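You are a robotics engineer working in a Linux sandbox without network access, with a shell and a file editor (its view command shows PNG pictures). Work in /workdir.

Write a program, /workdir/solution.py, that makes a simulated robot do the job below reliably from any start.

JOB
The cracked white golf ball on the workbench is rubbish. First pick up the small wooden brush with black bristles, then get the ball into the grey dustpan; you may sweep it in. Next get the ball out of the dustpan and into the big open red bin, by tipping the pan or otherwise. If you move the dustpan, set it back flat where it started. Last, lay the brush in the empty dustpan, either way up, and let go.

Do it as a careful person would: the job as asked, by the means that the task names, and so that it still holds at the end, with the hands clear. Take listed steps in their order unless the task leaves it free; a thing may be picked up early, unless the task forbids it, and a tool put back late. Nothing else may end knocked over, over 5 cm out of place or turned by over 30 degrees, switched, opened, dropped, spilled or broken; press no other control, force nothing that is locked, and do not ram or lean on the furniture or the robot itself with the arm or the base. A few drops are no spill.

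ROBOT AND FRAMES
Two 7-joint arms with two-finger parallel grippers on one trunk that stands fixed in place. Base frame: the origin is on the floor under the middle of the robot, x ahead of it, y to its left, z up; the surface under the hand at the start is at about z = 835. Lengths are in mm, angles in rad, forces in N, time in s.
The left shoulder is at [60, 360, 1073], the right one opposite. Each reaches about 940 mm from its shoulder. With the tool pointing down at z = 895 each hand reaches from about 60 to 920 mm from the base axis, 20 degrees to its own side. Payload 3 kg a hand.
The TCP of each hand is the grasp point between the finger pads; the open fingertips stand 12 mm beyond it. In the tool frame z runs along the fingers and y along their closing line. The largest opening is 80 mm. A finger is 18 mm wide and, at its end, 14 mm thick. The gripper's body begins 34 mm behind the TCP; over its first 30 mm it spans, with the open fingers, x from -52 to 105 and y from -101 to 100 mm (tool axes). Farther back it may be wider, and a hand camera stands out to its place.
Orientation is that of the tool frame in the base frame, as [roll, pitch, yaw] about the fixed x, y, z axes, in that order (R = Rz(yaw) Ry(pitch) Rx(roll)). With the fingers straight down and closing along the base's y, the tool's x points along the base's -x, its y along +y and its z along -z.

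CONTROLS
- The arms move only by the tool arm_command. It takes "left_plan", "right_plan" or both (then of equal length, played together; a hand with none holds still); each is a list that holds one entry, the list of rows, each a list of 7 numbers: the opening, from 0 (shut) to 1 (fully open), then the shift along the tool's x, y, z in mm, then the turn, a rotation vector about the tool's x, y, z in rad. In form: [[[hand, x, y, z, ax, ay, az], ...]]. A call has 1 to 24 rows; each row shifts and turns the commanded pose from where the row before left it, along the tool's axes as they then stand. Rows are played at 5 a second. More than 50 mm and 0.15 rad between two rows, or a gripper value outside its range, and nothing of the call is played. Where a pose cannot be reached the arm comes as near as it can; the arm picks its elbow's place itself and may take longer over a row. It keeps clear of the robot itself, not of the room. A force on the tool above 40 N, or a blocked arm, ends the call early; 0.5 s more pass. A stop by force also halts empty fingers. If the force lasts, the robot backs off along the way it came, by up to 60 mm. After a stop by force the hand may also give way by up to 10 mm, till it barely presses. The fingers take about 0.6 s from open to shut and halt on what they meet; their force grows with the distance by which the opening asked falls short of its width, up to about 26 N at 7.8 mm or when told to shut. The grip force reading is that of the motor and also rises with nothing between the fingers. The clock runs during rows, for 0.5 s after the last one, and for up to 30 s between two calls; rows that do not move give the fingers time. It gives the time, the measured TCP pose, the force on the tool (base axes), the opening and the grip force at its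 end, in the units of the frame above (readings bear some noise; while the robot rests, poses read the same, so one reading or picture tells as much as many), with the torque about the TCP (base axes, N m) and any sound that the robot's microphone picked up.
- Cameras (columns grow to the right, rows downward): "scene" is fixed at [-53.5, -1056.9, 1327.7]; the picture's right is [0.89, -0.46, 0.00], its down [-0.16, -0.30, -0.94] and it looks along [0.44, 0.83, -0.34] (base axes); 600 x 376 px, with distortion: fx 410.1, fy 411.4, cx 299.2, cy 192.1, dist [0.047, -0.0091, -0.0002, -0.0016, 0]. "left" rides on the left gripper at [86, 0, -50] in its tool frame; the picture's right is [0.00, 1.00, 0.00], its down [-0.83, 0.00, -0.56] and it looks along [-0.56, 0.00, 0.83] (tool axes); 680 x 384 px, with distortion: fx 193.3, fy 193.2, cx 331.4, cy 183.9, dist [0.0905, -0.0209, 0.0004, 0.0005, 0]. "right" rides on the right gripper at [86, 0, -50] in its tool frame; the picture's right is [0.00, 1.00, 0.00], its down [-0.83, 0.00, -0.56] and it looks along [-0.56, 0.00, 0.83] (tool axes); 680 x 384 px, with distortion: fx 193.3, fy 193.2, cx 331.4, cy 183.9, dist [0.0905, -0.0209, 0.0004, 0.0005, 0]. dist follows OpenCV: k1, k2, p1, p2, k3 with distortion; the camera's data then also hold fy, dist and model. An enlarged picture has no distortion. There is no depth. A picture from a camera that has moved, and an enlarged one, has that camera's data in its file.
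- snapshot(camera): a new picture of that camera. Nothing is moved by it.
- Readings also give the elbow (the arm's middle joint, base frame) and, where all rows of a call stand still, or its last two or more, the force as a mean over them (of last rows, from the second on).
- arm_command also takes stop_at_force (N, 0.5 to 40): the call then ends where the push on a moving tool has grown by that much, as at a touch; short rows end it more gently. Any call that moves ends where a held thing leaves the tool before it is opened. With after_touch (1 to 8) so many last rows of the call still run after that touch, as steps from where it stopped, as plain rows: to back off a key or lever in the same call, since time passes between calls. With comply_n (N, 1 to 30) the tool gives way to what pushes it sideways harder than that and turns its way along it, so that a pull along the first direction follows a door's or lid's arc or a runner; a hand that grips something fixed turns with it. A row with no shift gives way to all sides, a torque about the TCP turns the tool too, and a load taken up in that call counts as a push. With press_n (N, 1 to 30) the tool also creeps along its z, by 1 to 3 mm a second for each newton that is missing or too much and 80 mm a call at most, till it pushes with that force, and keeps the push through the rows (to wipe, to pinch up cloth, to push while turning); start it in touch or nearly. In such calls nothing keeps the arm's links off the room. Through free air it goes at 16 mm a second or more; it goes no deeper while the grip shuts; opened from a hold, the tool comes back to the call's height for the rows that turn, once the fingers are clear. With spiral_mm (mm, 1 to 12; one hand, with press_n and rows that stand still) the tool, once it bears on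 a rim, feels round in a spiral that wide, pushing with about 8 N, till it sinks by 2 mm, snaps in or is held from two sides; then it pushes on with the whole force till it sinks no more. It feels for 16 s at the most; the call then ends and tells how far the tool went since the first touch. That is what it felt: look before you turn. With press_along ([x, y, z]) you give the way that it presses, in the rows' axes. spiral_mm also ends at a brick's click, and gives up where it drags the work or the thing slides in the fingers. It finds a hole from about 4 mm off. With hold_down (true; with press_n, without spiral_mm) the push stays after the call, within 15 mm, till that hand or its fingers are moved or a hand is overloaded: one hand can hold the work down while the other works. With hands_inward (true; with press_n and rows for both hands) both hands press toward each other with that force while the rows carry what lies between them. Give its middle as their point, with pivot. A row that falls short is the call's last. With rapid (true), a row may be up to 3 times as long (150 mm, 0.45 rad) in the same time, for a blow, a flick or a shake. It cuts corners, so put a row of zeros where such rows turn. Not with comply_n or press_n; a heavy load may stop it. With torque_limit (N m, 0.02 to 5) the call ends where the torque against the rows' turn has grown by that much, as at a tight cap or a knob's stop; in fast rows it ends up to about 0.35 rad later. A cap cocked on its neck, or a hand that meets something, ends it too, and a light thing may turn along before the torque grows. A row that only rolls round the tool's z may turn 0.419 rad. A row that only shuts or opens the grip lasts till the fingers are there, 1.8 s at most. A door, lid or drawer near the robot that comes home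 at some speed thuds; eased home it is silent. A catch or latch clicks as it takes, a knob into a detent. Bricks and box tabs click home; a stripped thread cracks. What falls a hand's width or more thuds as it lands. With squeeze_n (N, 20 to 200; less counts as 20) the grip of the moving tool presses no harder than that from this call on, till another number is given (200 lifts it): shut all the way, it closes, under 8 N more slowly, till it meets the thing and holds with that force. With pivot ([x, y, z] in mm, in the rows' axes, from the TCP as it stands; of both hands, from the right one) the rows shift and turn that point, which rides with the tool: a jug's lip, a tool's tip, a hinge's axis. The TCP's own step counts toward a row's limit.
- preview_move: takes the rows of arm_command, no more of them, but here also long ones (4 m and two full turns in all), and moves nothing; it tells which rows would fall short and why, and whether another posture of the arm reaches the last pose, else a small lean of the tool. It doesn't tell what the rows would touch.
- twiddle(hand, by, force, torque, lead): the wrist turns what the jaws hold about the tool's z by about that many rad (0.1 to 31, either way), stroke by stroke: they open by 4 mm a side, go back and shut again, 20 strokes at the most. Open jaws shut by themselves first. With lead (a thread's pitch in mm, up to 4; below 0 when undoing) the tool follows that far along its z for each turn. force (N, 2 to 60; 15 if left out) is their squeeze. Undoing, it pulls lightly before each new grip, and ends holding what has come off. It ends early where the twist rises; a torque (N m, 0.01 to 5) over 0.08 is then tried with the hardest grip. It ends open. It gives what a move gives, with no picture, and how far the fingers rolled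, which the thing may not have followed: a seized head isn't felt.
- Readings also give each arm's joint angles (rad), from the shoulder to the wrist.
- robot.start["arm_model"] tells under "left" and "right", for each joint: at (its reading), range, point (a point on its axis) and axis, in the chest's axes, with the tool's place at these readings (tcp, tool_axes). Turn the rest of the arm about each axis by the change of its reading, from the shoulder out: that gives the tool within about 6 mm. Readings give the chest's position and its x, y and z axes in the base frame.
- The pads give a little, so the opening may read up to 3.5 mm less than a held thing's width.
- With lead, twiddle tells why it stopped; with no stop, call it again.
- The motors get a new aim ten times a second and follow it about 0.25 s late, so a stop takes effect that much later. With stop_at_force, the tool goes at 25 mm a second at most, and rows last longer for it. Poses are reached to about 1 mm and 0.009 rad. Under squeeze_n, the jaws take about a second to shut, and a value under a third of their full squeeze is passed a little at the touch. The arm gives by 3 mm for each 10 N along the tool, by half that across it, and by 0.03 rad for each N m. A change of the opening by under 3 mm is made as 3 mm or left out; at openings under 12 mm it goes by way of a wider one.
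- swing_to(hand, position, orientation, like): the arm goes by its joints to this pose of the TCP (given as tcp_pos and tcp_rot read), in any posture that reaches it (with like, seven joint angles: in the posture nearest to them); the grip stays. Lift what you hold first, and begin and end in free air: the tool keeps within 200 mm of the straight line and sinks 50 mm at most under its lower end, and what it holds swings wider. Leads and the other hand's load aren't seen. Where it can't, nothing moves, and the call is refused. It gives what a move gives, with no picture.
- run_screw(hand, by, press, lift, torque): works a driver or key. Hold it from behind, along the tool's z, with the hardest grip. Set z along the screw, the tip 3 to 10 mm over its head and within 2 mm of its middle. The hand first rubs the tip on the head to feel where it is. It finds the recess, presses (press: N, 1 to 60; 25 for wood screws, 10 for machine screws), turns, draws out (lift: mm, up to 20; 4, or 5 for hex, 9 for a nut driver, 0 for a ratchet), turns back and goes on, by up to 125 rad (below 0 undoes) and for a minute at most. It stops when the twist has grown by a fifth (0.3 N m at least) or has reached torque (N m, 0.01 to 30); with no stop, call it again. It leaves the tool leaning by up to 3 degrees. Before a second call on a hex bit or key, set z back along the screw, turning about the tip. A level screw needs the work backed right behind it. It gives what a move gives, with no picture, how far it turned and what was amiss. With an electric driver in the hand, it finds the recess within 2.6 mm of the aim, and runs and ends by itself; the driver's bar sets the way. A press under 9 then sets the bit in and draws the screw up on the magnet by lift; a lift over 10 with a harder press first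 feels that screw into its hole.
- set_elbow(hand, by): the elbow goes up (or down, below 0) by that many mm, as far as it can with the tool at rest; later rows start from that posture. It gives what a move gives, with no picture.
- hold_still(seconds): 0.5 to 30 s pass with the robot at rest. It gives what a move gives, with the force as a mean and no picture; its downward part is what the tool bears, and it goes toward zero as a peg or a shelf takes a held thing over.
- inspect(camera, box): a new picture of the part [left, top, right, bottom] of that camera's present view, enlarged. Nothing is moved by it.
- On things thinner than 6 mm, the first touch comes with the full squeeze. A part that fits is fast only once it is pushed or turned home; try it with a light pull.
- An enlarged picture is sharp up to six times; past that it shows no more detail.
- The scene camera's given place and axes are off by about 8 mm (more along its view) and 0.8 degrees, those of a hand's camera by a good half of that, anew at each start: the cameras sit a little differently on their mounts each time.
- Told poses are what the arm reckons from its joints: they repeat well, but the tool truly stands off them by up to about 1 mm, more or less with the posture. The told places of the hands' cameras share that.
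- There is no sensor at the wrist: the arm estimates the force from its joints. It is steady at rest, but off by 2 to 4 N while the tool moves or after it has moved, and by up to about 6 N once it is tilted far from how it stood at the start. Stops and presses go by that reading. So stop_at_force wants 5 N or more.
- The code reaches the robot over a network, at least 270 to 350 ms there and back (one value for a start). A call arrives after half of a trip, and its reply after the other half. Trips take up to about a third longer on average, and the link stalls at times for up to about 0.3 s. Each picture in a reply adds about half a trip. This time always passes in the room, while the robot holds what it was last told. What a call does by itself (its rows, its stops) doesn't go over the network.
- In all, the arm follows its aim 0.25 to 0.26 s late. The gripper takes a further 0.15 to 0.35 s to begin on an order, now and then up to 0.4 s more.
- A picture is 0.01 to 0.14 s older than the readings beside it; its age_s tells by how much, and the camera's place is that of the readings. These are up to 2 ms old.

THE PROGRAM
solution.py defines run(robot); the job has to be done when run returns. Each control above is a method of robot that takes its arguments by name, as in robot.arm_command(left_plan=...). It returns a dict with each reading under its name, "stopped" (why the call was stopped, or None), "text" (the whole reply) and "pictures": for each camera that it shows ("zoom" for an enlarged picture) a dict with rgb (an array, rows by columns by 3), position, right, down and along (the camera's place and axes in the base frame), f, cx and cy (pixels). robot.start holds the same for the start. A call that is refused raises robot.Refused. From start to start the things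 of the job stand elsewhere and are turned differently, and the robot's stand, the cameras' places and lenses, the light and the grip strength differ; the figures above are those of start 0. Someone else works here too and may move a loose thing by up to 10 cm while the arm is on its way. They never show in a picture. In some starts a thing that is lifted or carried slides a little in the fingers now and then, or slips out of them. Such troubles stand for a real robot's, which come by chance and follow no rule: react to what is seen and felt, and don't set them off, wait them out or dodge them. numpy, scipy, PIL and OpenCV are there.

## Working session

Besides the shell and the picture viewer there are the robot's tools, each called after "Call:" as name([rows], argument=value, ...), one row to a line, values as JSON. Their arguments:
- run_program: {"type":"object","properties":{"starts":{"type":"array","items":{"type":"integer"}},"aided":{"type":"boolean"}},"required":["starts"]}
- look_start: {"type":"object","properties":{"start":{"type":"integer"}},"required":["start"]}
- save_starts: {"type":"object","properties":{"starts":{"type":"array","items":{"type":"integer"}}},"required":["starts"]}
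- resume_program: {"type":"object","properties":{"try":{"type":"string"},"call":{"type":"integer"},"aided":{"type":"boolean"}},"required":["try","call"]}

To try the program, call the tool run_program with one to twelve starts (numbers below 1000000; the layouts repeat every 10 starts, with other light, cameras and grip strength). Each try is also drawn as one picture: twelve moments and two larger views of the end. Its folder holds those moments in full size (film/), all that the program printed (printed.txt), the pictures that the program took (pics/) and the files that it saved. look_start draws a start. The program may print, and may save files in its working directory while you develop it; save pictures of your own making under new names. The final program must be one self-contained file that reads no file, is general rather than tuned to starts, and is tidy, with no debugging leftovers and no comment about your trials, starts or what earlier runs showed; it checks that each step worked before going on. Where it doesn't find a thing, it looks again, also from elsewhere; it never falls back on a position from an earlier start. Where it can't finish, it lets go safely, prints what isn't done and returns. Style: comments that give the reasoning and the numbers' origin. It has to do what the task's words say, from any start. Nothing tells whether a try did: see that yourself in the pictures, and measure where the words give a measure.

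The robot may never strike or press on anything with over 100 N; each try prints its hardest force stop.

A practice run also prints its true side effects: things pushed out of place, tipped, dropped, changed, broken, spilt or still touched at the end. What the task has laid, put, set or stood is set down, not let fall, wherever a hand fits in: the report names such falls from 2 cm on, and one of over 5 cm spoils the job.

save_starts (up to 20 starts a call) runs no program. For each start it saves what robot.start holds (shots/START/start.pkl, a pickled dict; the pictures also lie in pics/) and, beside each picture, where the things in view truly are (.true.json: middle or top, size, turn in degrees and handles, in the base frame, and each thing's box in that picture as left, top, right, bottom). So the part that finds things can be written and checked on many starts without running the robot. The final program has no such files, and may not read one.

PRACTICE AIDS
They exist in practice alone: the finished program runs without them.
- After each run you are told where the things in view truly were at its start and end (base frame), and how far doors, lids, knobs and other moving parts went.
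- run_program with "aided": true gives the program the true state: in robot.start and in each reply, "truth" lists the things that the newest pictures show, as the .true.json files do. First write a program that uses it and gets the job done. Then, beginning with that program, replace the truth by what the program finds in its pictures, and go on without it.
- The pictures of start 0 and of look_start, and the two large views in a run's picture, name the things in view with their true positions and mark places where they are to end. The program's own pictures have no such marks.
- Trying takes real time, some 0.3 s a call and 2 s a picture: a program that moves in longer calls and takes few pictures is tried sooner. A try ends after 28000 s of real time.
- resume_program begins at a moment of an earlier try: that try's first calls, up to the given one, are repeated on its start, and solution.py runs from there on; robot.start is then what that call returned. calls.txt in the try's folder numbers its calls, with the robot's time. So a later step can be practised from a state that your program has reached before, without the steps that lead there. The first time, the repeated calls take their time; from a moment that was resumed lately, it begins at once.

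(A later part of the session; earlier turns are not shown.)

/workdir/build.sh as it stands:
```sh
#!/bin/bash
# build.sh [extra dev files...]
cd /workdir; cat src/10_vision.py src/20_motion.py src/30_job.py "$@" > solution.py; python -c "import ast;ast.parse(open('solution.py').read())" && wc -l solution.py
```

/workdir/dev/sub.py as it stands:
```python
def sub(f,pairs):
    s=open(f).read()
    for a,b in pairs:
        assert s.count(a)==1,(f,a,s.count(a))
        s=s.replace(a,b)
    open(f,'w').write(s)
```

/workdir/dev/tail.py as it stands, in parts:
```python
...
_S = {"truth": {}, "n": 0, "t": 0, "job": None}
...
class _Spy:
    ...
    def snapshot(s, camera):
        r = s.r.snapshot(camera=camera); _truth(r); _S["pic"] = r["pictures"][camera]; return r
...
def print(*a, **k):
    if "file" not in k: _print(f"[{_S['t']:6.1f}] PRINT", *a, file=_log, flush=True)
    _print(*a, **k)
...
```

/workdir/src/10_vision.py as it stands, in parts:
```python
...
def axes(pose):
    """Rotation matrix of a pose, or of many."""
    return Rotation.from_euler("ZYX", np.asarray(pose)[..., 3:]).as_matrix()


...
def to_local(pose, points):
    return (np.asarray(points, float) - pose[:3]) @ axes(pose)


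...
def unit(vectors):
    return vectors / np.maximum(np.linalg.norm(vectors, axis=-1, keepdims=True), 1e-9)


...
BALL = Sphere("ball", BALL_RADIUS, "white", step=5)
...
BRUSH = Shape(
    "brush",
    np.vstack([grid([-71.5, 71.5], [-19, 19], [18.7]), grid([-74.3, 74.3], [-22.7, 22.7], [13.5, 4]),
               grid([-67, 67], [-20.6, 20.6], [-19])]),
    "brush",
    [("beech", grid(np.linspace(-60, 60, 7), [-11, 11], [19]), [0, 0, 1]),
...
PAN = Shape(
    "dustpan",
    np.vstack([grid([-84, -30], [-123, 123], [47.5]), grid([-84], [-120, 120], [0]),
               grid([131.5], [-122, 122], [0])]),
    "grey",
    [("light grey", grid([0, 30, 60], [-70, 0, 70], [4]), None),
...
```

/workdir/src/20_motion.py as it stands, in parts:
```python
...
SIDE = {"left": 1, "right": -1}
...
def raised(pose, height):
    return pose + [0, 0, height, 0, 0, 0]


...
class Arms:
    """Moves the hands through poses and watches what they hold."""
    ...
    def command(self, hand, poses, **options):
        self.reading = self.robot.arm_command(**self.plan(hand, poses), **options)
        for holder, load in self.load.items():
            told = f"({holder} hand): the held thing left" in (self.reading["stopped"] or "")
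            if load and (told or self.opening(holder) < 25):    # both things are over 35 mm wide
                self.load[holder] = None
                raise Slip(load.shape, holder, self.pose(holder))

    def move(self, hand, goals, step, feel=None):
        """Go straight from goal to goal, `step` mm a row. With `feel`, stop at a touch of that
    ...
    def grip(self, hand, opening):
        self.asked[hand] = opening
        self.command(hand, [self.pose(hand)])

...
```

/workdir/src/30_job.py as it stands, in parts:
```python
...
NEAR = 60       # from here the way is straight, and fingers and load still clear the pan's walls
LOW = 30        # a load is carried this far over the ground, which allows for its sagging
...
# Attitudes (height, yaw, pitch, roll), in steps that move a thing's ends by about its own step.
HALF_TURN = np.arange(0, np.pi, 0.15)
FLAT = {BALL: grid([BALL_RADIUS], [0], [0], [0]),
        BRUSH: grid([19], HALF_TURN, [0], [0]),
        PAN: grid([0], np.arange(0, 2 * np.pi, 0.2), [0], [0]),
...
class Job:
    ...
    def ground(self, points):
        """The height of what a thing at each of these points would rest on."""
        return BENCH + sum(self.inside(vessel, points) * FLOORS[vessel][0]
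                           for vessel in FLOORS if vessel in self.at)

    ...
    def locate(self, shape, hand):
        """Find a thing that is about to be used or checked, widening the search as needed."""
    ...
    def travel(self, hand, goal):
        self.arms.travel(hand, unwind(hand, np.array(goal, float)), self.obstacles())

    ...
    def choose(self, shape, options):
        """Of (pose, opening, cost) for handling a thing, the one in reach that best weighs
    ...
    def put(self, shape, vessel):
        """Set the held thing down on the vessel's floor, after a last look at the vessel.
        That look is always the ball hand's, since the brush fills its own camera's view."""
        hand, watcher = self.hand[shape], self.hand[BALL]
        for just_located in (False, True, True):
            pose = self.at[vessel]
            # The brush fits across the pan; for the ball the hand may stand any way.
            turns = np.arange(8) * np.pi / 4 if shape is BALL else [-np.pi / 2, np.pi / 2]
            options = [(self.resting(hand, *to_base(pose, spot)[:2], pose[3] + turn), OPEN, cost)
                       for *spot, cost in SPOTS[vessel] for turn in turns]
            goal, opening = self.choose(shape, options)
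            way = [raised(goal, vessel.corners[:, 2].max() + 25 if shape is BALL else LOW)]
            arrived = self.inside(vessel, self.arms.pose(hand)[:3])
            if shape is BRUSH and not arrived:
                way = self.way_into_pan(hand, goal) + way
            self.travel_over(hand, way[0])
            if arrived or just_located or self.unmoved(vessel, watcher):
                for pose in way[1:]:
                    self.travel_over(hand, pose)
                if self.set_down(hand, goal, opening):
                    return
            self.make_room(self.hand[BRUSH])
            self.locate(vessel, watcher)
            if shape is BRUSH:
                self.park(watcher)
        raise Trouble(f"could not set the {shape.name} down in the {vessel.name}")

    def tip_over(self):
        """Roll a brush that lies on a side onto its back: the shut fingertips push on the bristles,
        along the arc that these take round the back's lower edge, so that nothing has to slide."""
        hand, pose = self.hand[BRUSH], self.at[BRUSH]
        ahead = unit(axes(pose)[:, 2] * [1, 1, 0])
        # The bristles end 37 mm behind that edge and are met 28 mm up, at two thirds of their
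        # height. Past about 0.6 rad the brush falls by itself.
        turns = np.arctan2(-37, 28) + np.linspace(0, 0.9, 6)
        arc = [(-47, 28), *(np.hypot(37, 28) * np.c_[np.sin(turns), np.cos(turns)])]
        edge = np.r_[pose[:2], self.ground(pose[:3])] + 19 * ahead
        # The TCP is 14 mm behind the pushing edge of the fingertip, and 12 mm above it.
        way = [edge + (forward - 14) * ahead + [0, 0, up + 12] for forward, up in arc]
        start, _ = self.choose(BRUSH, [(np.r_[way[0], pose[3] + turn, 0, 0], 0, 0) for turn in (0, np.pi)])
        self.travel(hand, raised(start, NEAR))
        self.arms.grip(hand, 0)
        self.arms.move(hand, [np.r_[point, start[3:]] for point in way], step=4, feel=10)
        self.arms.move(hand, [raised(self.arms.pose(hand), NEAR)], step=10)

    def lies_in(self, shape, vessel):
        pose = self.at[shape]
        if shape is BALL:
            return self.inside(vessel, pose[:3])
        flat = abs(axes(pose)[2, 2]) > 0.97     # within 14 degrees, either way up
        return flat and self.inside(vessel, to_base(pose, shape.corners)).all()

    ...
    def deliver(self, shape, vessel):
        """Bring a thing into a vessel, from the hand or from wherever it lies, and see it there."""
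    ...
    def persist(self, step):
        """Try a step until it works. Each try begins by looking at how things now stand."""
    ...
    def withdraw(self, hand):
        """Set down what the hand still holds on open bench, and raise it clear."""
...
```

```bash
cd /workdir && python - <<'E'
s=open('src/30_job.py').read()
a=s.index('    def tip_over('); b=s.index('    def lies_in(')
s=s[:a]+'''    def tip_over(self):
        """Roll a brush that lies on a side onto its back. A plain push only slides it, so the shut
        fingertips press on the back's upper edge and lead that round the lower one."""
        hand, pose = self.hand[BRUSH], self.at[BRUSH]
        ahead = unit(axes(pose)[:, 2] * [1, 1, 0])
        # That edge is 45 mm up, and 6 to 14 mm ahead of the middle; the fingertips' rear edge
        # goes there, which is 9 mm behind the TCP and 12 mm below it.
        top = np.r_[pose[:2], self.ground(pose[:3]) + 45 + 12] + (6 + 9) * ahead
        start, _ = self.choose(BRUSH, [(np.r_[top, pose[3] + turn, 0, 0], 0, 0) for turn in ACROSS])
        self.travel(hand, raised(start, LOW))
        self.arms.grip(hand, 0)
        self.arms.move(hand, [raised(start, 8)], step=10)
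        if self.arms.move(hand, [raised(start, -8)], step=1, feel=5):
            # From 0.2 rad short of the arc's summit to where the brush falls by itself.
            arc = np.array([46 * (np.sin(turn) * ahead + [0, 0, np.cos(turn)])
                            for turn in np.linspace(-0.2, 0.7, 7)])
            self.arms.move(hand, self.arms.pose(hand) + np.pad(arc - arc[0], ((0, 0), (0, 3))), step=3)
        self.arms.move(hand, [raised(self.arms.pose(hand), NEAR)], step=10)

'''+s[b:]
s=s.replace('''HALF_TURN = np.arange(0, np.pi, 0.15)
''','''HALF_TURN = np.arange(0, np.pi, 0.15)
ACROSS = [-np.pi / 2, np.pi / 2]
''').replace('if shape is BALL else [-np.pi / 2, np.pi / 2]','if shape is BALL else ACROSS')
open('src/30_job.py','w').write(s)
E
cat > dev/side.py <<'E'

# ---- dev: drag the upright brush, then roll it onto a side, then deliver it
def _press(job, offset, path):
    hand = "right"; job.locate(BRUSH, hand); pose = job.at[BRUSH]; T0 = _S["truth"]["brush"].copy()
    ahead = axes(pose)[:, 1] * np.sign(axes(pose)[0, 1])
    top = np.r_[pose[:2], job.ground(pose[:3]) + 38 + 12] + offset * ahead
    start, _ = job.choose(BRUSH, [(np.r_[top, pose[3] + turn, 0, 0], 0, 0) for turn in ACROSS])
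    job.travel(hand, raised(start, LOW)); job.arms.grip(hand, 0)
    job.arms.move(hand, [raised(start, 8)], step=10)
    job.arms.move(hand, [raised(start, -8)], step=1, feel=5)
    here = job.arms.pose(hand); print("touch", here[2] - start[2], job.arms.reading["right_ft_force"])
    job.arms.move(hand, [here + np.r_[f * ahead + [0, 0, u], 0, 0, 0] for f, u in path], step=3)
    print("force at end", job.arms.reading["right_ft_force"])
    job.arms.move(hand, [raised(job.arms.pose(hand), NEAR)], step=10)
    job.locate(BRUSH, hand); T = _S["truth"]["brush"]; print("moved", (T - T0)[:3] @ ahead, "tilt", T[4])
def run(robot):
    job = _S["job"] = Job(_Spy(robot))
    job.persist(job.survey)
    job.persist(job.take_brush); job.persist(lambda: job.withdraw("right"))
    _press(job, -12, [(30, 0)])
    t = np.linspace(-0.2, 1.0, 8); arc = 39 * np.c_[np.sin(t), np.cos(t)]
    _press(job, 13 + 9, arc - arc[0])
    for k in range(2):
        if not job.persist(job.take_brush): print("FAILED take"); break
        print("taken with tilt", _S["truth"]["brush"][4])
        ok = job.persist(lambda: job.deliver(BRUSH, PAN))
        T = _S["truth"]["brush"]
        print("round", k, "ok" if ok else "FAILED", to_local(_S["truth"]["dustpan"], T[:3]), "tilt", T[4], "pan", _S["truth"]["dustpan"][:2])
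        if not ok: break
    for hand in SIDE: job.persist(lambda: job.withdraw(hand))
PATIENCE = 6
E
./build.sh dev/tail.py dev/side.py
```

```text
1217 solution.py
```

Call:
run_program(starts=[22,39], aided=true)

```text
start 22: the program ran to its end; ended at 273 s after 132 calls; force stops 0; side effects: none; picture: runs/015_start22/film.png
truly, at the start (base frame, mm): shoe brush middle [481.0, -533.0, 854.0], turned -76.0 degrees; cracked golf ball middle [525.0, 70.0, 856.0], turned -47.0 degrees; dustpan top [500.0, -180.0, 840.0], turned 0.0 degrees; red bin middle [396.0, 373.0, 913.0], turned 0.0 degrees; dustpan middle [462.0, -180.0, 867.0], turned 0.0 degrees; sponge middle [625.0, 120.0, 851.0]
truly, at the end (base frame, mm): shoe brush middle [512.0, -180.0, 858.0], turned -90.0 degrees; cracked golf ball middle [525.0, 70.0, 856.0], turned -47.0 degrees; dustpan top [500.0, -180.0, 840.0], turned 0.0 degrees; red bin middle [396.0, 373.0, 913.0], turned 0.0 degrees; dustpan middle [462.0, -180.0, 867.0], turned 0.0 degrees; used golf ball middle [643.0, 354.0, 860.0], turned -90.0 degrees
truly, parts that move: tester lever turns from 0 (shut) to 88 (open) degrees: -0 at the start, -0 to -0 on the way, -0 at the end; ball washer lid turns from 0 (shut) to 105 (open) degrees: -0 at the start, -0 to -0 on the way, -0 at the end; ball washer crank turns from 0 (shut) to 360 (open) degrees: -0 at the start, -0 to -0 on the way, -0 at the end; bench scale tare button slides from 0 (shut) to 2 (open) mm: -0 at the start, -0 to -0 on the way, -0 at the end
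touch 0.39999999999997726 [0.5, 0.2, -0.4]
force at end [0.2, 0.8, -0.5]
moved 1.9422060821740037 tilt 0.0
touch 0.6000000000000227 [1.1, -1.1, -1.4]
force at end [0.9, 0.2, -1.2]
moved 0.0 tilt 0.0
taken with tilt 0.0
round 0 ok [11. -2. 23.] tilt 0.0 pan [ 500. -180.]
Trouble: the brush slipped out of the right hand
taken with tilt 0.0
round 1 ok [12.  0. 23.] tilt 0.0 pan [ 500. -180.]

start 39: the program ran to its end; ended at 257 s after 119 calls; force stops 0; side effects: none; picture: runs/015_start39/film.png
truly, at the start (base frame, mm): shoe brush middle [443.0, -586.0, 854.0], turned 22.0 degrees; cracked golf ball middle [384.0, 106.0, 856.0], turned 72.0 degrees; dustpan top [497.0, -120.0, 840.0], turned 81.0 degrees; red bin middle [496.0, 426.0, 913.0], turned -11.0 degrees
truly, at the end (base frame, mm): shoe brush middle [498.0, -108.0, 858.0], turned -9.0 degrees; cracked golf ball middle [384.0, 106.0, 856.0], turned 72.0 degrees; dustpan top [497.0, -120.0, 840.0], turned 81.0 degrees; red bin middle [496.0, 426.0, 913.0], turned -11.0 degrees; dustpan middle [491.0, -157.0, 867.0], turned 81.0 degrees
truly, parts that move: tester lever turns from 0 (shut) to 88 (open) degrees: -0 at the start, -0 to -0 on the way, -0 at the end; ball washer lid turns from 0 (shut) to 105 (open) degrees: -0 at the start, -0 to -0 on the way, -0 at the end; bench scale tare button slides from 0 (shut) to 2 (open) mm: -0 at the start, -0 to -0 on the way, -0 at the end; top right drawer slides from 0 (shut) to 400 (open) mm: 0 at the start, 0 to 0 on the way, 0 at the end; dryer dial turns from 0 (shut) to 180 (open) degrees: 0 at the start, 0 to 0 on the way, 0 at the end; second right drawer slides from 0 (shut) to 400 (open) mm: 0 at the start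, 0 to 0 on the way, 0 at the end
touch 0.8999999999999773 [1.1, -0.3, 0.7]
force at end [1.4, 1.1, -0.4]
moved 3.5229505003090997 tilt 0.0
touch 0.8999999999999773 [-1.1, -0.1, 1.1]
force at end [-0.1, -0.2, 0.0]
moved 0.0 tilt 0.0
taken with tilt 0.0
round 0 ok [10.7 -0.4 23. ] tilt 0.0 pan [ 496.9 -119.5]
taken with tilt 0.0
round 1 ok [11.5  0.8 23. ] tilt 0.0 pan [ 496.9 -119.5]
```

```bash
cd /workdir && python - <<'E'
import sys; sys.path.insert(0,'dev')
from sub import sub
sub('src/30_job.py',[
('''            self.arms.move(hand, self.arms.pose(hand) + np.pad(arc - arc[0], ((0, 0), (0, 3))), step=3)
''','''            pressed = raised(self.arms.pose(hand), -2.5)     # 8 N, by the arm's give
            self.arms.move(hand, pressed + np.pad(arc - arc[0], ((0, 0), (0, 3))), step=3)
''')])
sub('dev/side.py',[('''for f, u in path], step=3)''','''for f, u in np.vstack([[0, 0], path]) - [0, 2.5]], step=3)''')])
E
./build.sh dev/tail.py dev/side.py
```

```text
1218 solution.py
```

Call:
run_program(starts=[22,39], aided=true)

```text
start 22: the program ran to its end; ended at 322 s after 158 calls; force stops 0; side effects: none; picture: runs/016_start22/film.png
truly, at the start (base frame, mm): shoe brush middle [481.0, -533.0, 854.0], turned -76.0 degrees; cracked golf ball middle [525.0, 70.0, 856.0], turned -47.0 degrees; dustpan top [500.0, -180.0, 840.0], turned 0.0 degrees; red bin middle [396.0, 373.0, 913.0], turned 0.0 degrees; dustpan middle [462.0, -180.0, 867.0], turned 0.0 degrees; sponge middle [625.0, 120.0, 851.0]
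truly, at the end (base frame, mm): shoe brush middle [512.0, -182.0, 858.0], turned -90.0 degrees; cracked golf ball middle [525.0, 70.0, 856.0], turned -47.0 degrees; dustpan top [500.0, -180.0, 840.0], turned 0.0 degrees; red bin middle [396.0, 373.0, 913.0], turned 0.0 degrees; dustpan middle [462.0, -180.0, 867.0], turned 0.0 degrees; used golf ball middle [643.0, 354.0, 860.0], turned -90.0 degrees
truly, parts that move: tester lever turns from 0 (shut) to 88 (open) degrees: -0 at the start, -0 to -0 on the way, -0 at the end; ball washer lid turns from 0 (shut) to 105 (open) degrees: -0 at the start, -0 to -0 on the way, -0 at the end; ball washer crank turns from 0 (shut) to 360 (open) degrees: -0 at the start, -0 to -0 on the way, -0 at the end; bench scale tare button slides from 0 (shut) to 2 (open) mm: -0 at the start, -0 to -0 on the way, -0 at the end
touch 0.10000000000002274 [-5.1, 1.2, 10.5]
force at end [-3.0, -0.7, 6.9]
moved 21.81714581413493 tilt 0.0
touch 0.20000000000004547 [0.9, -0.3, -0.8]
force at end [0.8, 0.7, -0.9]
moved -1.2298403108296023 tilt 0.0
Trouble: the brush slipped out of the right hand
taken with tilt 0.0
round 0 ok [12. -2. 23.] tilt 0.0 pan [ 500. -180.]
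taken with tilt 0.0
Trouble: the brush slipped out of the right hand
round 1 ok [12. -2. 23.] tilt 0.0 pan [ 500. -180.]

start 39: the program ran to its end; ended at 267 s after 122 calls; force stops 0; side effects: none; picture: runs/016_start39/film.png
truly, at the start (base frame, mm): shoe brush middle [443.0, -586.0, 854.0], turned 22.0 degrees; cracked golf ball middle [384.0, 106.0, 856.0], turned 72.0 degrees; dustpan top [497.0, -120.0, 840.0], turned 81.0 degrees; red bin middle [496.0, 426.0, 913.0], turned -11.0 degrees
truly, at the end (base frame, mm): shoe brush middle [498.0, -108.0, 858.0], turned -9.0 degrees; cracked golf ball middle [384.0, 106.0, 856.0], turned 72.0 degrees; dustpan top [497.0, -120.0, 840.0], turned 81.0 degrees; red bin middle [496.0, 426.0, 913.0], turned -11.0 degrees; dustpan middle [491.0, -157.0, 867.0], turned 81.0 degrees
truly, parts that move: tester lever turns from 0 (shut) to 88 (open) degrees: -0 at the start, -0 to -0 on the way, -0 at the end; ball washer lid turns from 0 (shut) to 105 (open) degrees: -0 at the start, -0 to -0 on the way, -0 at the end; bench scale tare button slides from 0 (shut) to 2 (open) mm: -0 at the start, -0 to -0 on the way, -0 at the end; top right drawer slides from 0 (shut) to 400 (open) mm: 0 at the start, 0 to 0 on the way, 0 at the end; dryer dial turns from 0 (shut) to 180 (open) degrees: 0 at the start, 0 to 0 on the way, 0 at the end; second right drawer slides from 0 (shut) to 400 (open) mm: 0 at the start, 0 to 0 on the way, 0 at the end
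touch 0.8999999999999773 [0.4, 2.0, 0.6]
force at end [-3.5, 4.0, 8.3]
moved 29.964065193037822 tilt 0.0
touch 1.2000000000000455 [0.1, 0.1, 0.6]
force at end [-0.7, 0.2, 0.1]
moved -4.47056864964157 tilt 0.0
taken with tilt 0.0
round 0 ok [12.6 -0.1 23. ] tilt 0.0 pan [ 496.9 -119.5]
taken with tilt 0.0
round 1 ok [11.5  0.8 23. ] tilt 0.0 pan [ 496.9 -119.5]
```

```bash
cd /workdir && python - <<'E'
import sys; sys.path.insert(0,'dev')
from sub import sub
sub('src/30_job.py',[
('''        # That edge is 45 mm up, and 6 to 14 mm ahead of the middle; the fingertips' rear edge
        # goes there, which is 9 mm behind the TCP and 12 mm below it.
        top = np.r_[pose[:2], self.ground(pose[:3]) + 45 + 12] + (6 + 9) * ahead
''','''        # That edge is 45 mm up and 9 mm ahead of the middle; the fingertips are 12 mm below the TCP.
        top = np.r_[pose[:2], self.ground(pose[:3]) + 45 + 12] + 9 * ahead
'''),
('''From 0.2 rad short of''','''From 0.3 rad short of'''),
('np.linspace(-0.2, 0.7, 7)','np.linspace(-0.3, 0.7, 7)')])
sub('dev/side.py',[('''    _press(job, -12, [(30, 0)])
    t = np.linspace(-0.2, 1.0, 8); arc = 39 * np.c_[np.sin(t), np.cos(t)]
    _press(job, 13 + 9, arc - arc[0])
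''','''    for off in (13, 10, 16):
        t = np.linspace(-0.36, 0.9, 8); arc = 40 * np.c_[np.sin(t), np.cos(t)]
        _press(job, off, arc - arc[0])
        if _S["truth"]["brush"][4] > 10: break
    else: return
''')])
E
./build.sh dev/tail.py dev/side.py
```

```text
1219 solution.py
```

Call:
run_program(starts=[22,39], aided=true)

```text
start 22: the program ran to its end; ended at 205 s after 87 calls; force stops 0; side effects: none; picture: runs/017_start22/film.png
truly, at the start (base frame, mm): shoe brush middle [481.0, -533.0, 854.0], turned -76.0 degrees; cracked golf ball middle [525.0, 70.0, 856.0], turned -47.0 degrees; dustpan top [500.0, -180.0, 840.0], turned 0.0 degrees; red bin middle [396.0, 373.0, 913.0], turned 0.0 degrees; dustpan middle [462.0, -180.0, 867.0], turned 0.0 degrees; sponge middle [625.0, 120.0, 851.0]
truly, at the end (base frame, mm): shoe brush middle [482.0, -530.0, 854.0], turned -83.0 degrees; cracked golf ball middle [525.0, 70.0, 856.0], turned -47.0 degrees; dustpan top [500.0, -180.0, 840.0], turned 0.0 degrees; red bin middle [396.0, 373.0, 913.0], turned 0.0 degrees; bench scale tare button middle [624.0, -605.0, 854.0], slid to -0.0 (shut 0.0, open 2.0); bench scale middle [710.0, -550.0, 844.0], turned -90.0 degrees; ink pad middle [790.0, -390.0, 843.0], turned -90.0 degrees; dustpan middle [462.0, -180.0, 867.0], turned 0.0 degrees; used golf ball middle [643.0, 354.0, 860.0], turned -90.0 degrees; rubber stamp middle [770.0, -235.0, 873.0], turned -85.0 degrees
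truly, parts that move: tester lever turns from 0 (shut) to 88 (open) degrees: -0 at the start, -0 to -0 on the way, -0 at the end; ball washer lid turns from 0 (shut) to 105 (open) degrees: -0 at the start, -0 to -0 on the way, -0 at the end; ball washer crank turns from 0 (shut) to 360 (open) degrees: -0 at the start, -0 to -0 on the way, -0 at the end; bench scale tare button slides from 0 (shut) to 2 (open) mm: -0 at the start, -0 to -0 on the way, -0 at the end
Trouble: the brush slipped out of the right hand
touch 0.39999999999997726 [0.6, 0.4, -0.1]
force at end [0.4, 0.3, -1.4]
moved -1.8567555472344741 tilt 0.0
touch 0.7000000000000455 [-0.1, -0.4, -1.0]
force at end [0.5, 1.0, -0.3]
moved -5.081600705557167 tilt 0.0
touch 0.20000000000004547 [0.1, -0.4, -0.8]
force at end [-0.3, 0.7, -0.3]
moved 9.174079797685515 tilt 0.0

start 39: the program ran to its end; ended at 273 s after 124 calls; force stops 0; side effects: none; picture: runs/017_start39/film.png
truly, at the start (base frame, mm): shoe brush middle [443.0, -586.0, 854.0], turned 22.0 degrees; cracked golf ball middle [384.0, 106.0, 856.0], turned 72.0 degrees; dustpan top [497.0, -120.0, 840.0], turned 81.0 degrees; red bin middle [496.0, 426.0, 913.0], turned -11.0 degrees
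truly, at the end (base frame, mm): shoe brush middle [500.0, -100.0, 862.0], turned -9.0 degrees; cracked golf ball middle [384.0, 106.0, 856.0], turned 72.0 degrees; dustpan top [497.0, -120.0, 840.0], turned 81.0 degrees; red bin middle [496.0, 426.0, 913.0], turned -11.0 degrees; dustpan middle [491.0, -157.0, 867.0], turned 81.0 degrees
truly, parts that move: tester lever turns from 0 (shut) to 88 (open) degrees: -0 at the start, -0 to -0 on the way, -0 at the end; ball washer lid turns from 0 (shut) to 105 (open) degrees: -0 at the start, -0 to -0 on the way, -0 at the end; bench scale tare button slides from 0 (shut) to 2 (open) mm: -0 at the start, -0 to -0 on the way, -0 at the end; top right drawer slides from 0 (shut) to 400 (open) mm: 0 at the start, 0 to 0 on the way, 0 at the end; dryer dial turns from 0 (shut) to 180 (open) degrees: 0 at the start, 0 to 0 on the way, 0 at the end; second right drawer slides from 0 (shut) to 400 (open) mm: 0 at the start, 0 to 0 on the way, 0 at the end; left bench door turns from 0 (shut) to 100 (open) degrees: 0 at the start, 0 to 0 on the way, 0 at the end
touch 0.8999999999999773 [0.5, -0.5, 1.0]
force at end [0.1, 0.2, -0.1]
moved 27.85346148725203 tilt 84.0
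taken with tilt 84.0
Trouble: the brush does not lie in the dustpan
Trouble: the brush does not lie in the dustpan
round 0 FAILED [19.7  0.  27. ] tilt 85.0 pan [ 496.9 -119.5]
```

```bash
cd /workdir && n=$(grep -n "CHOOSE brush.* 0 room" runs/017_start39/dev.log | sed -n 2p | cut -d: -f1); sed -n "$((n-6)),$((n+14))p" runs/017_start39/dev.log | cut -c1-170; grep -n -E " 1(6|7|8)[0-9]\.[0-9] s" runs/017_start39/calls.txt | cut -c1-60
```

```text
[ 182.9]   cmd right 1 10 [ 501.2 -104.6  884.6] op 80.0 38.1 F [ 0.   1.8 -0.7] 
[ 186.8]   cmd right 17 6 [ 501.3 -102.9  860.7] op 80.0 38.1 F [-1.1  0.3  5. ] stopped in row 15 (right hand): the force on the tool changed by as mu
[ 188.7]   cmd right 1  [ 501.3 -102.9  860.7] op 80.0 80.0 F [-0.4  1.3  1.5] 
[ 190.1]   cmd right 3  [ 500.1 -103.6  891.9] op 80.0 80.0 F [0.1 0.1 0.2] 
[ 192.0]   cmd right 5  [ 499.8 -103.3 1024.5] op 80.0 80.0 F [-0.5  0.  -1.2] 
[ 192.0] FIND brush v21-21 [ 502.5 -100.7  861.2   -9.2    0.    90. ] q=0.85 err [ 0.5  0.3 -0.8] -0.2 tilt 85.0 0.6s
[ 192.0] CHOOSE brush [ 501.  -109.5  895.5   80.8    0.     0. ] 0 room 36.0
[ 197.3]   cmd right 15  [ 500.3 -109.1  925.2] op 80.0 80.0 F [-1.6  0.5 -0.1] 
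[ 199.3]   cmd right 1  [ 500.3 -109.3  925.2] op 80.0 0.0 F [-1.5  1.1 -0.2] 
[ 200.7]   cmd right 3  [ 501.6 -108.9  904. ] op 80.0 0.0 F [ 0.2 -0.3  0.7] 
[ 203.4]   cmd right 17 5 [ 501.5 -109.2  898.7] op 80.0 0.0 F [ 0.2  0.  -0.2] stopped in row 9 (right hand): the force on the tool changed by as muc
[ 208.0]   cmd right 19  [ 494.3 -151.7  887.6] op 80.0 0.0 F [0.  0.1 0.8] 
[ 210.0]   cmd right 6  [ 493.9 -152.   947.1] op 80.0 0.0 F [-0.8  0.9 -1.1] 
[ 213.8]   cmd right 15  [ 501.9 -100.1 1025.7] op 80.0 80.0 F [ 0.9  0.5 -0.7] 
[ 213.8] FIND brush v22-22 [502.8 -97.6 861.2  -8.8   0.   90. ] q=0.85 err [-0.2  0.4 -0.8] 0.2 tilt 85.0 0.6s
[ 213.8] REFINE dustpan v23-23 [ 499.3 -119.7  835.    80.9    0.     0. ] q=0.87 err [ 2.3 -0.2  0. ] -0.1 tilt 0.0 0.0s
[ 213.8] PRINT Trouble: the brush does not lie in the dustpan
[ 216.6]   cmd left 1  [ 449.9  299.5 1250.1] op 80.0 80.0 F [-0.1  0.1  1.4] 
[ 217.8]   cmd right 2  [ 503.2  -97.6 1024.5] op 80.0 80.0 F [ 0.5 -0.4  0.7] 
[ 217.8] FIND brush v24-24 [502.7 -97.4 861.2  -8.8   0.   90. ] q=0.86 err [-0.3  0.6 -0.8] 0.2 tilt 85.0 0.7s
[ 217.8] CHOOSE brush [502.7 -97.4 869.2  -8.8   0.    0. ] 80.0 room 11.7
69:69 160.2 s arm_command
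70:70 161.2 s arm_command
71:71 161.6 s preview_move
72:72 167.3 s arm_command
73:73 171.5 s arm_command
74:74 171.8 s snapshot
75:75 177.5 s arm_command
76:76 181.8 s arm_command
77:77 182.9 s arm_command
78:78 186.8 s arm_command
79:79 188.7 s arm_command
```

```bash
cd /workdir && sed -n 80,92p runs/017_start39/calls.txt && cat > dev/roll.py <<'E'

def run(robot):
    arms = Arms(robot); arms.asked["right"] = 0; hand = "right"
    ahead = np.array([-0.16, -0.987, 0]); n = [0]
    def show(tag):
        r = robot.snapshot(camera="right"); T = [t for t in r["truth"] if t["name"] == "shoe brush"]
        print(tag, "tcp", round((arms.pose(hand) - p0)[:3] @ ahead, 1), round(arms.pose(hand)[2] - p0[2], 1), "F", round(np.array(arms.reading["right_ft_force"]) @ ahead, 1), arms.reading["right_ft_force"][2],
              [(round((np.array(t["centre"]) - p0[:3]) @ ahead, 1), t["centre"][2], t.get("tilt")) for t in T])
        cv2.imwrite(f"s{n[0]:02d}.png", r["pictures"]["right"]["rgb"][..., ::-1]); n[0] += 1
    p0 = arms.pose(hand); show("start")
    arms.move(hand, [raised(p0, -16)], step=1, feel=5); show("touch")
    arc = np.array([46 * (np.sin(turn) * ahead + [0, 0, np.cos(turn)]) for turn in np.linspace(-0.3, 0.7, 9)])
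    way = raised(arms.pose(hand), -2.5) + np.pad(arc - arc[0], ((0, 0), (0, 3)))
    for p in way:
        arms.move(hand, [p], step=3); show("arc")
    arms.move(hand, [raised(arms.pose(hand), 40)], step=10); show("up")
E
./build.sh dev/roll.py
```

```text
80 190.1 s arm_command
81 192.0 s arm_command
82 192.3 s snapshot
83 193.4 s preview_move
84 197.3 s arm_command
85 199.3 s arm_command
86 200.7 s arm_command
87 203.4 s arm_command
88 208.0 s arm_command
89 210.0 s arm_command
90 213.8 s arm_command
91 214.2 s snapshot
92 215.3 s snapshot
1137 solution.py
```

Call:
resume_program(try="017_start39", call=86, aided=true)

```text
start 39: the program crashed; ended at 219 s after 18 calls; force stops 0; side effects: shoe brush is still touched; picture: runs/018_start39/film.png
truly, at the start (base frame, mm): shoe brush middle [443.0, -586.0, 854.0], turned 22.0 degrees; cracked golf ball middle [384.0, 106.0, 856.0], turned 72.0 degrees; dustpan top [497.0, -120.0, 840.0], turned 81.0 degrees; red bin middle [496.0, 426.0, 913.0], turned -11.0 degrees
truly, at the end (base frame, mm): shoe brush middle [498.0, -131.0, 862.0], turned -9.0 degrees; cracked golf ball middle [384.0, 106.0, 856.0], turned 72.0 degrees; dustpan top [497.0, -120.0, 840.0], turned 81.0 degrees; red bin middle [496.0, 426.0, 913.0], turned -11.0 degrees; dustpan middle [491.0, -157.0, 867.0], turned 81.0 degrees; rubber stamp middle [820.0, -185.0, 873.0], turned -85.0 degrees; wax pad middle [835.0, -90.0, 848.0], turned -90.0 degrees; sponge middle [675.0, 170.0, 851.0]; leather wax tin middle [835.0, 10.0, 844.0], turned -90.0 degrees; ink pad middle [840.0, -340.0, 843.0], turned -90.0 degrees; index card middle [895.0, -203.0, 836.0], turned -87.0 degrees; bench scale middle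 [760.0, -500.0, 844.0], turned -90.0 degrees; bench scale tare button middle [674.0, -555.0, 854.0], slid to -0.0 (shut 0.0, open 2.0)
truly, parts that move: tester lever turns from 0 (shut) to 88 (open) degrees: -0 at the start, -0 to -0 on the way, -0 at the end; ball washer lid turns from 0 (shut) to 105 (open) degrees: -0 at the start, -0 to -0 on the way, -0 at the end; bench scale tare button slides from 0 (shut) to 2 (open) mm: -0 at the start, -0 to -0 on the way, -0 at the end; top right drawer slides from 0 (shut) to 400 (open) mm: 0 at the start, 0 to 0 on the way, 0 at the end; dryer dial turns from 0 (shut) to 180 (open) degrees: 0 at the start, 0 to 0 on the way, 0 at the end; second right drawer slides from 0 (shut) to 400 (open) mm: 0 at the start, 0 to 0 on the way, 0 at the end; left bench door turns from 0 (shut) to 100 (open) degrees: 0 at the start, 0 to 0 on the way, 0 at the end
start tcp 0.0 0.0 F 0.3 0.7 [(np.float64(-7.9), 862.0, 85)]
touch tcp 0.3 -5.1 F -0.3 1.2 [(np.float64(-11.8), 862.0, 86)]
arc tcp 0.4 -5.2 F 0.9 5.3 [(np.float64(-12.0), 862.0, 86)]
arc tcp 4.7 -6.3 F -2.0 3.1 [(np.float64(-8.9), 862.0, 90)]
arc tcp 12.2 -6.3 F -3.1 4.3 [(np.float64(-1.8), 862.0, 90)]
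arc tcp 18.6 -6.4 F -0.6 2.1 [(np.float64(4.4), 862.0, 90)]
arc tcp 22.4 -6.2 F -2.6 0.8 [(np.float64(8.4), 862.0, 90)]
arc tcp 27.5 -6.6 F -1.8 7.1 [(np.float64(13.3), 862.0, 90)]
arc tcp 32.6 -6.4 F -4.7 13.4 [(np.float64(18.4), 862.0, 90)]
Traceback (most recent call last):
  File "solution.py", line 1136, in run
    arms.move(hand, [p], step=3); show("arc")
    ~~~~~~~~~^^^^^^^^^^^^^^^^^^^
  File "solution.py", line 592, in move
    raise Short(f"the {hand} hand fell short of its goal")
<run_path>.Short: the right hand fell short of its goal
```

```bash
cd /workdir && cat > dev/roll.py <<'E'

def run(robot):
    arms = Arms(robot); arms.asked["right"] = 0; hand = "right"
    ahead = np.array([-0.16, -0.987, 0]); A = np.r_[ahead, 0, 0, 0]
    def truth():
        t = [t for t in robot.snapshot(camera="right")["truth"] if t["name"] == "shoe brush"][0]
        return np.array(t["centre"]), t.get("tilt", 0)
    def show(tag):
        c, tilt = truth(); F = np.array(arms.reading["right_ft_force"])
        print(f"{tag} tcp {(arms.pose(hand)[:3] - c0) @ ahead:.1f} {arms.pose(hand)[2] - 850.5:.1f} F {F @ ahead:.1f} {F[2]:.1f} brush {(c - c0) @ ahead:.1f} {c[2]:.0f} {tilt}")
        return tilt
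    for offset in (18, 14, 22):
        c0, _ = truth(); p = arms.pose(hand); p[:2] = c0[:2] + offset * ahead[:2]; p[2] = 905
        arms.move(hand, [p], step=10)
        arms.move(hand, [raised(p, -16)], step=1, feel=5); show("touch")
        for k in range(6):
            here = arms.pose(hand)
            arms.command(hand, [here + A * s for s in (0, 0, 2, 4, 6)], press_n=4); show("  ")
        arms.move(hand, [raised(arms.pose(hand), 50)], step=10)
        if abs(show("up") - 85) > 20: break
E
./build.sh dev/roll.py
```

```text
1141 solution.py
```

Call:
resume_program(try="017_start39", call=86, aided=true)

```text
start 39: the program ran to its end; ended at 266 s after 54 calls; force stops 0; side effects: none; picture: runs/019_start39/film.png
truly, at the start (base frame, mm): shoe brush middle [443.0, -586.0, 854.0], turned 22.0 degrees; cracked golf ball middle [384.0, 106.0, 856.0], turned 72.0 degrees; dustpan top [497.0, -120.0, 840.0], turned 81.0 degrees; red bin middle [496.0, 426.0, 913.0], turned -11.0 degrees
truly, at the end (base frame, mm): shoe brush middle [506.0, -71.0, 862.0], turned -9.0 degrees; cracked golf ball middle [384.0, 106.0, 856.0], turned 72.0 degrees; dustpan top [497.0, -120.0, 840.0], turned 81.0 degrees; red bin middle [496.0, 426.0, 913.0], turned -11.0 degrees; dustpan middle [491.0, -157.0, 867.0], turned 81.0 degrees; rubber stamp middle [820.0, -185.0, 873.0], turned -85.0 degrees; wax pad middle [835.0, -90.0, 848.0], turned -90.0 degrees; sponge middle [675.0, 170.0, 851.0]; leather wax tin middle [835.0, 10.0, 844.0], turned -90.0 degrees; ink pad middle [840.0, -340.0, 843.0], turned -90.0 degrees; index card middle [895.0, -203.0, 836.0], turned -87.0 degrees
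touch tcp 18.4 48.4 F -1.3 0.1 brush -1.0 862 85
   tcp 23.9 47.1 F -1.0 2.4 brush 2.0 862 92
   tcp 28.9 47.4 F -0.3 4.9 brush 3.9 864 98
   tcp 35.9 46.7 F 0.5 5.4 brush 8.1 866 107
   tcp 42.1 45.2 F -1.2 0.1 brush -7.1 862 88
   tcp 47.9 36.8 F -0.8 0.2 brush -8.1 862 85
   tcp 54.5 30.5 F 0.8 0.7 brush -8.1 862 85
up tcp 53.9 80.6 F -2.2 -0.4 brush -8.1 862 85
touch tcp 13.7 48.6 F -0.5 -0.1 brush -1.1 862 85
   tcp 19.2 47.8 F -2.3 4.1 brush -0.2 864 97
   tcp 25.4 48.2 F -1.2 2.6 brush 3.0 866 104
   tcp 32.1 47.6 F -0.9 3.7 brush 7.1 867 112
   tcp 38.5 46.4 F 0.6 2.1 brush 11.0 868 120
   tcp 43.9 44.2 F -1.5 -0.8 brush -14.3 862 85
   tcp 50.2 35.9 F -0.3 0.9 brush -14.3 862 85
up tcp 50.0 85.6 F -0.6 -0.7 brush -14.3 862 85
touch tcp 22.4 48.4 F -0.8 1.7 brush 0.0 862 85
   tcp 27.7 46.9 F -1.4 0.6 brush 2.1 863 92
   tcp 33.9 47.0 F -0.9 4.3 brush 6.2 865 100
   tcp 40.8 46.0 F -1.3 2.0 brush 10.2 867 108
   tcp 46.8 44.3 F -2.4 0.4 brush -7.9 862 85
   tcp 51.9 35.5 F -1.3 0.0 brush -7.9 862 85
   tcp 58.2 27.2 F -1.8 -1.1 brush -7.9 862 85
up tcp 58.3 77.6 F -1.8 0.9 brush -7.9 862 85
```

```bash
cd /workdir && cat > dev/roll.py <<'E'

def run(robot):
    arms = Arms(robot); arms.asked["right"] = 0; hand = "right"
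    ahead = np.array([-0.16, -0.987, 0]); A = np.r_[ahead, 0, 0, 0]
    def truth():
        t = [t for t in robot.snapshot(camera="right")["truth"] if t["name"] == "shoe brush"][0]
        return np.array(t["centre"]), t.get("tilt", 0)
    def show(tag):
        c, tilt = truth(); F = np.array(arms.reading["right_ft_force"])
        print(f"{tag} tcp {(arms.pose(hand)[:3] - c0) @ ahead:.1f} {arms.pose(hand)[2] - 850.5:.1f} F {F @ ahead:.1f} {F[2]:.1f} brush {(c - c0) @ ahead:.1f} {c[2]:.0f} {tilt}")
        return tilt
    for offset in OFFSETS:
        c0, _ = truth(); p = arms.pose(hand); p[:2] = c0[:2] + offset * ahead[:2]; p[2] = 905; p[3] = np.radians(-9.2)
        arms.move(hand, [raised(p, 20)], step=10); arms.grip(hand, 32); arms.move(hand, [p], step=10)
        arms.move(hand, [raised(p, -16)], step=1, feel=5); show("touch")
        here = raised(arms.pose(hand), -2)
        arms.move(hand, [here, here + A * 50], step=3); show("swept")
        arms.move(hand, [raised(arms.pose(hand), 50)], step=10)
        if abs(show("up") - 85) > 20: break
OFFSETS = (-3, -6, -8)
E
./build.sh dev/roll.py
```

```text
1141 solution.py
```

Call:
resume_program(try="017_start39", call=86, aided=true)

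```text
start 39: the program ran to its end; ended at 249 s after 30 calls; force stops 0; side effects: none; picture: runs/020_start39/film.png
truly, at the start (base frame, mm): shoe brush middle [443.0, -586.0, 854.0], turned 22.0 degrees; cracked golf ball middle [384.0, 106.0, 856.0], turned 72.0 degrees; dustpan top [497.0, -120.0, 840.0], turned 81.0 degrees; red bin middle [496.0, 426.0, 913.0], turned -11.0 degrees
truly, at the end (base frame, mm): shoe brush middle [487.0, -201.0, 861.0], turned -10.0 degrees; cracked golf ball middle [384.0, 106.0, 856.0], turned 72.0 degrees; dustpan top [492.0, -160.0, 840.0], turned 81.0 degrees; red bin middle [496.0, 426.0, 913.0], turned -11.0 degrees; dustpan middle [486.0, -197.0, 867.0], turned 81.0 degrees; rubber stamp middle [820.0, -185.0, 873.0], turned -85.0 degrees; ink pad middle [840.0, -340.0, 843.0], turned -90.0 degrees; wax pad middle [835.0, -90.0, 848.0], turned -90.0 degrees; bench scale tare button middle [674.0, -555.0, 854.0], slid to -0.0 (shut 0.0, open 2.0); bench scale middle [760.0, -500.0, 844.0], turned -90.0 degrees; leather wax tin middle [835.0, 10.0, 844.0], turned -90.0 degrees; index card middle [895.0, -203.0, 836.0], turned -87.0 degrees; sponge middle [675.0, 170.0, 851.0]
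truly, parts that move: bench scale tare button slides from 0 (shut) to 2 (open) mm: -0 at the start, -0 to -0 on the way, -0 at the end
touch tcp -2.9 48.2 F 0.3 1.5 brush -3.9 862 87
swept tcp 46.0 46.1 F -1.2 -1.2 brush 28.4 862 90
up tcp 46.0 95.9 F -0.4 1.0 brush 26.5 861 85
touch tcp -5.6 48.1 F -0.4 1.3 brush -1.1 861 85
swept tcp 42.7 46.4 F -2.1 3.3 brush 41.4 861 91
up tcp 43.6 96.3 F 0.3 -0.3 brush 39.5 861 85
touch tcp -7.9 47.5 F -0.5 -1.0 brush -3.1 861 87
swept tcp 41.0 45.1 F -2.9 -1.4 brush 35.0 861 85
up tcp 41.1 95.3 F -1.0 -0.5 brush 35.2 861 85
```

```bash
cd /workdir && grep -n -E "tilt 8[45]" runs/017_start39/dev.log | head -3 | cut -c1-150; sed -n 52,62p runs/017_start39/calls.txt; cat > dev/roll.py <<'E'

def run(robot):
    arms = Arms(robot); hand = "right"
    def truth():
        t = [t for t in robot.snapshot(camera="right")["truth"] if t["name"] == "shoe brush"][0]
        return np.array(t["centre"]), t.get("tilt", 0)
    ahead = AHEAD; A = np.r_[ahead, 0, 0, 0]
    def show(tag):
        c, tilt = truth(); F = np.array(arms.reading["right_ft_force"])
        print(f"{tag} tcp {(arms.pose(hand)[:3] - c0) @ ahead:.1f} {arms.pose(hand)[2] - 847:.1f} F {F @ ahead:.1f} {F[2]:.1f} brush {(c - c0) @ ahead:.1f} {c[2]:.0f} {tilt}")
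        return tilt
    for offset in OFFSETS:
        c0, _ = truth(); p = arms.pose(hand); p[:2] = c0[:2] + offset * ahead[:2]; p[2] = 903; p[3] = np.arctan2(ahead[1], ahead[0]) % np.pi
        arms.move(hand, [raised(p, 20)], step=20); arms.grip(hand, 0); arms.move(hand, [p], step=10)
        arms.move(hand, [raised(p, -16)], step=1, feel=5); show("touch")
        here = arms.pose(hand)
        arms.command(hand, [here + A * s for s in np.r_[0, 0, np.linspace(0, 48, 22)]], press_n=4); show("swept")
        arms.move(hand, [raised(arms.pose(hand), 60)], step=10)
        if abs(show("up") - 85) > 20: break
E
```

```text
49:[ 124.4] FIND brush v14-14 [ 479.1 -713.5  854.    20.     0.     0. ] q=0.26 err [-1.9  2.5 -4. ] -1.0 tilt 84.0 0.6s
52:[ 132.7] FIND brush v14-16 [ 483.8 -717.6  854.    21.7    0.     0. ] q=0.22 err [ 2.8 -1.6 -4. ] 0.7 tilt 84.0 1.6s
53:[ 132.7] FIND brush v14-16 [ 480.1 -716.6  856.    21.2    0.    84.8] q=0.76 err [-0.9 -0.6 -2. ] 0.2 tilt 84.0 4.1s
52 124.7 s snapshot
53 128.7 s arm_command
54 129.1 s snapshot
55 132.7 s arm_command
56 133.0 s snapshot
57 140.0 s arm_command
58 142.5 s arm_command
59 142.8 s snapshot
60 144.5 s preview_move
61 146.2 s arm_command
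62 146.5 s snapshot
```

```bash
cd /workdir && sed -i 's/np.arctan2(ahead\[1\], ahead\[0\]) % np.pi/np.arctan2(ahead[1], ahead[0])/' dev/roll.py && echo 'AHEAD = np.array([0.36, -0.933, 0]); OFFSETS = (11, 7, 15)' >> dev/roll.py && ./build.sh dev/roll.py
```

```text
1141 solution.py
```

Call:
resume_program(try="017_start39", call=55, aided=true)

```text
start 39: the program ran to its end; ended at 153 s after 10 calls; force stops 0; side effects: none; picture: runs/021_start39/film.png
truly, at the start (base frame, mm): shoe brush middle [443.0, -586.0, 854.0], turned 22.0 degrees; cracked golf ball middle [384.0, 106.0, 856.0], turned 72.0 degrees; dustpan top [497.0, -120.0, 840.0], turned 81.0 degrees; red bin middle [496.0, 426.0, 913.0], turned -11.0 degrees
truly, at the end (base frame, mm): shoe brush middle [494.0, -750.0, 854.0], turned 21.0 degrees; cracked golf ball middle [384.0, 106.0, 856.0], turned 72.0 degrees; dustpan top [497.0, -120.0, 840.0], turned 81.0 degrees; red bin middle [496.0, 426.0, 913.0], turned -11.0 degrees; dryer dial middle [635.0, -940.0, 856.0], turned to 0.0 degrees (shut 0.0, open 180.0); top right drawer middle [614.0, -775.0, 715.0], slid to 0.0 (shut 0.0, open 400.0); bench scale tare button middle [674.0, -555.0, 854.0], slid to -0.0 (shut 0.0, open 2.0); bench scale middle [760.0, -500.0, 844.0], turned -90.0 degrees; second right drawer middle [614.0, -775.0, 572.0], slid to 0.0 (shut 0.0, open 400.0)
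truly, parts that move: tester lever turns from 0 (shut) to 88 (open) degrees: -0 at the start, -0 to -0 on the way, -0 at the end; ball washer lid turns from 0 (shut) to 105 (open) degrees: -0 at the start, -0 to -0 on the way, -0 at the end; bench scale tare button slides from 0 (shut) to 2 (open) mm: -0 at the start, -0 to -0 on the way, -0 at the end; top right drawer slides from 0 (shut) to 400 (open) mm: 0 at the start, 0 to 0 on the way, 0 at the end; dryer dial turns from 0 (shut) to 180 (open) degrees: 0 at the start, 0 to 0 on the way, 0 at the end; second right drawer slides from 0 (shut) to 400 (open) mm: 0 at the start, 0 to 0 on the way, 0 at the end
touch tcp 11.4 50.7 F 2.2 0.2 brush 0.0 858 84
swept tcp 56.3 41.6 F -1.1 0.3 brush 29.2 864 145
up tcp 56.1 100.6 F 1.2 -0.8 brush 36.4 854 180
```

```bash
cd /workdir && sed -i 's/OFFSETS = (11, 7, 15)/OFFSETS = (19, 17, 15, 13)/' dev/roll.py && ./build.sh dev/roll.py
```

```text
1141 solution.py
```

Call:
resume_program(try="017_start39", call=55, aided=true)

```text
start 39: the program ran to its end; ended at 154 s after 10 calls; force stops 0; side effects: none; picture: runs/022_start39/film.png
truly, at the start (base frame, mm): shoe brush middle [443.0, -586.0, 854.0], turned 22.0 degrees; cracked golf ball middle [384.0, 106.0, 856.0], turned 72.0 degrees; dustpan top [497.0, -120.0, 840.0], turned 81.0 degrees; red bin middle [496.0, 426.0, 913.0], turned -11.0 degrees
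truly, at the end (base frame, mm): shoe brush middle [491.0, -743.0, 854.0], turned 20.0 degrees; cracked golf ball middle [384.0, 106.0, 856.0], turned 72.0 degrees; dustpan top [497.0, -120.0, 840.0], turned 81.0 degrees; red bin middle [496.0, 426.0, 913.0], turned -11.0 degrees; dryer dial middle [635.0, -940.0, 856.0], turned to 0.0 degrees (shut 0.0, open 180.0); top right drawer middle [614.0, -775.0, 715.0], slid to 0.0 (shut 0.0, open 400.0); bench scale tare button middle [674.0, -555.0, 854.0], slid to -0.0 (shut 0.0, open 2.0); second right drawer middle [614.0, -775.0, 572.0], slid to 0.0 (shut 0.0, open 400.0); bench scale middle [760.0, -500.0, 844.0], turned -90.0 degrees
truly, parts that move: bench scale tare button slides from 0 (shut) to 2 (open) mm: -0 at the start, -0 to -0 on the way, -0 at the end; dryer dial turns from 0 (shut) to 180 (open) degrees: 0 at the start, 0 to 0 on the way, 0 at the end; top right drawer slides from 0 (shut) to 400 (open) mm: 0 at the start, 0 to 0 on the way, 0 at the end; second right drawer slides from 0 (shut) to 400 (open) mm: 0 at the start, 0 to 0 on the way, 0 at the end
touch tcp 20.0 47.8 F 0.4 -0.3 brush -0.9 858 84
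swept tcp 63.0 32.2 F -0.4 -0.7 brush 29.7 854 180
up tcp 62.5 92.2 F -1.1 -0.9 brush 28.8 854 180
```

```bash
cd /workdir && sed -i 's/OFFSETS = (19, 17, 15, 13)/OFFSETS = (5, 8)/' dev/roll.py && ./build.sh dev/roll.py
```

```text
1141 solution.py
```

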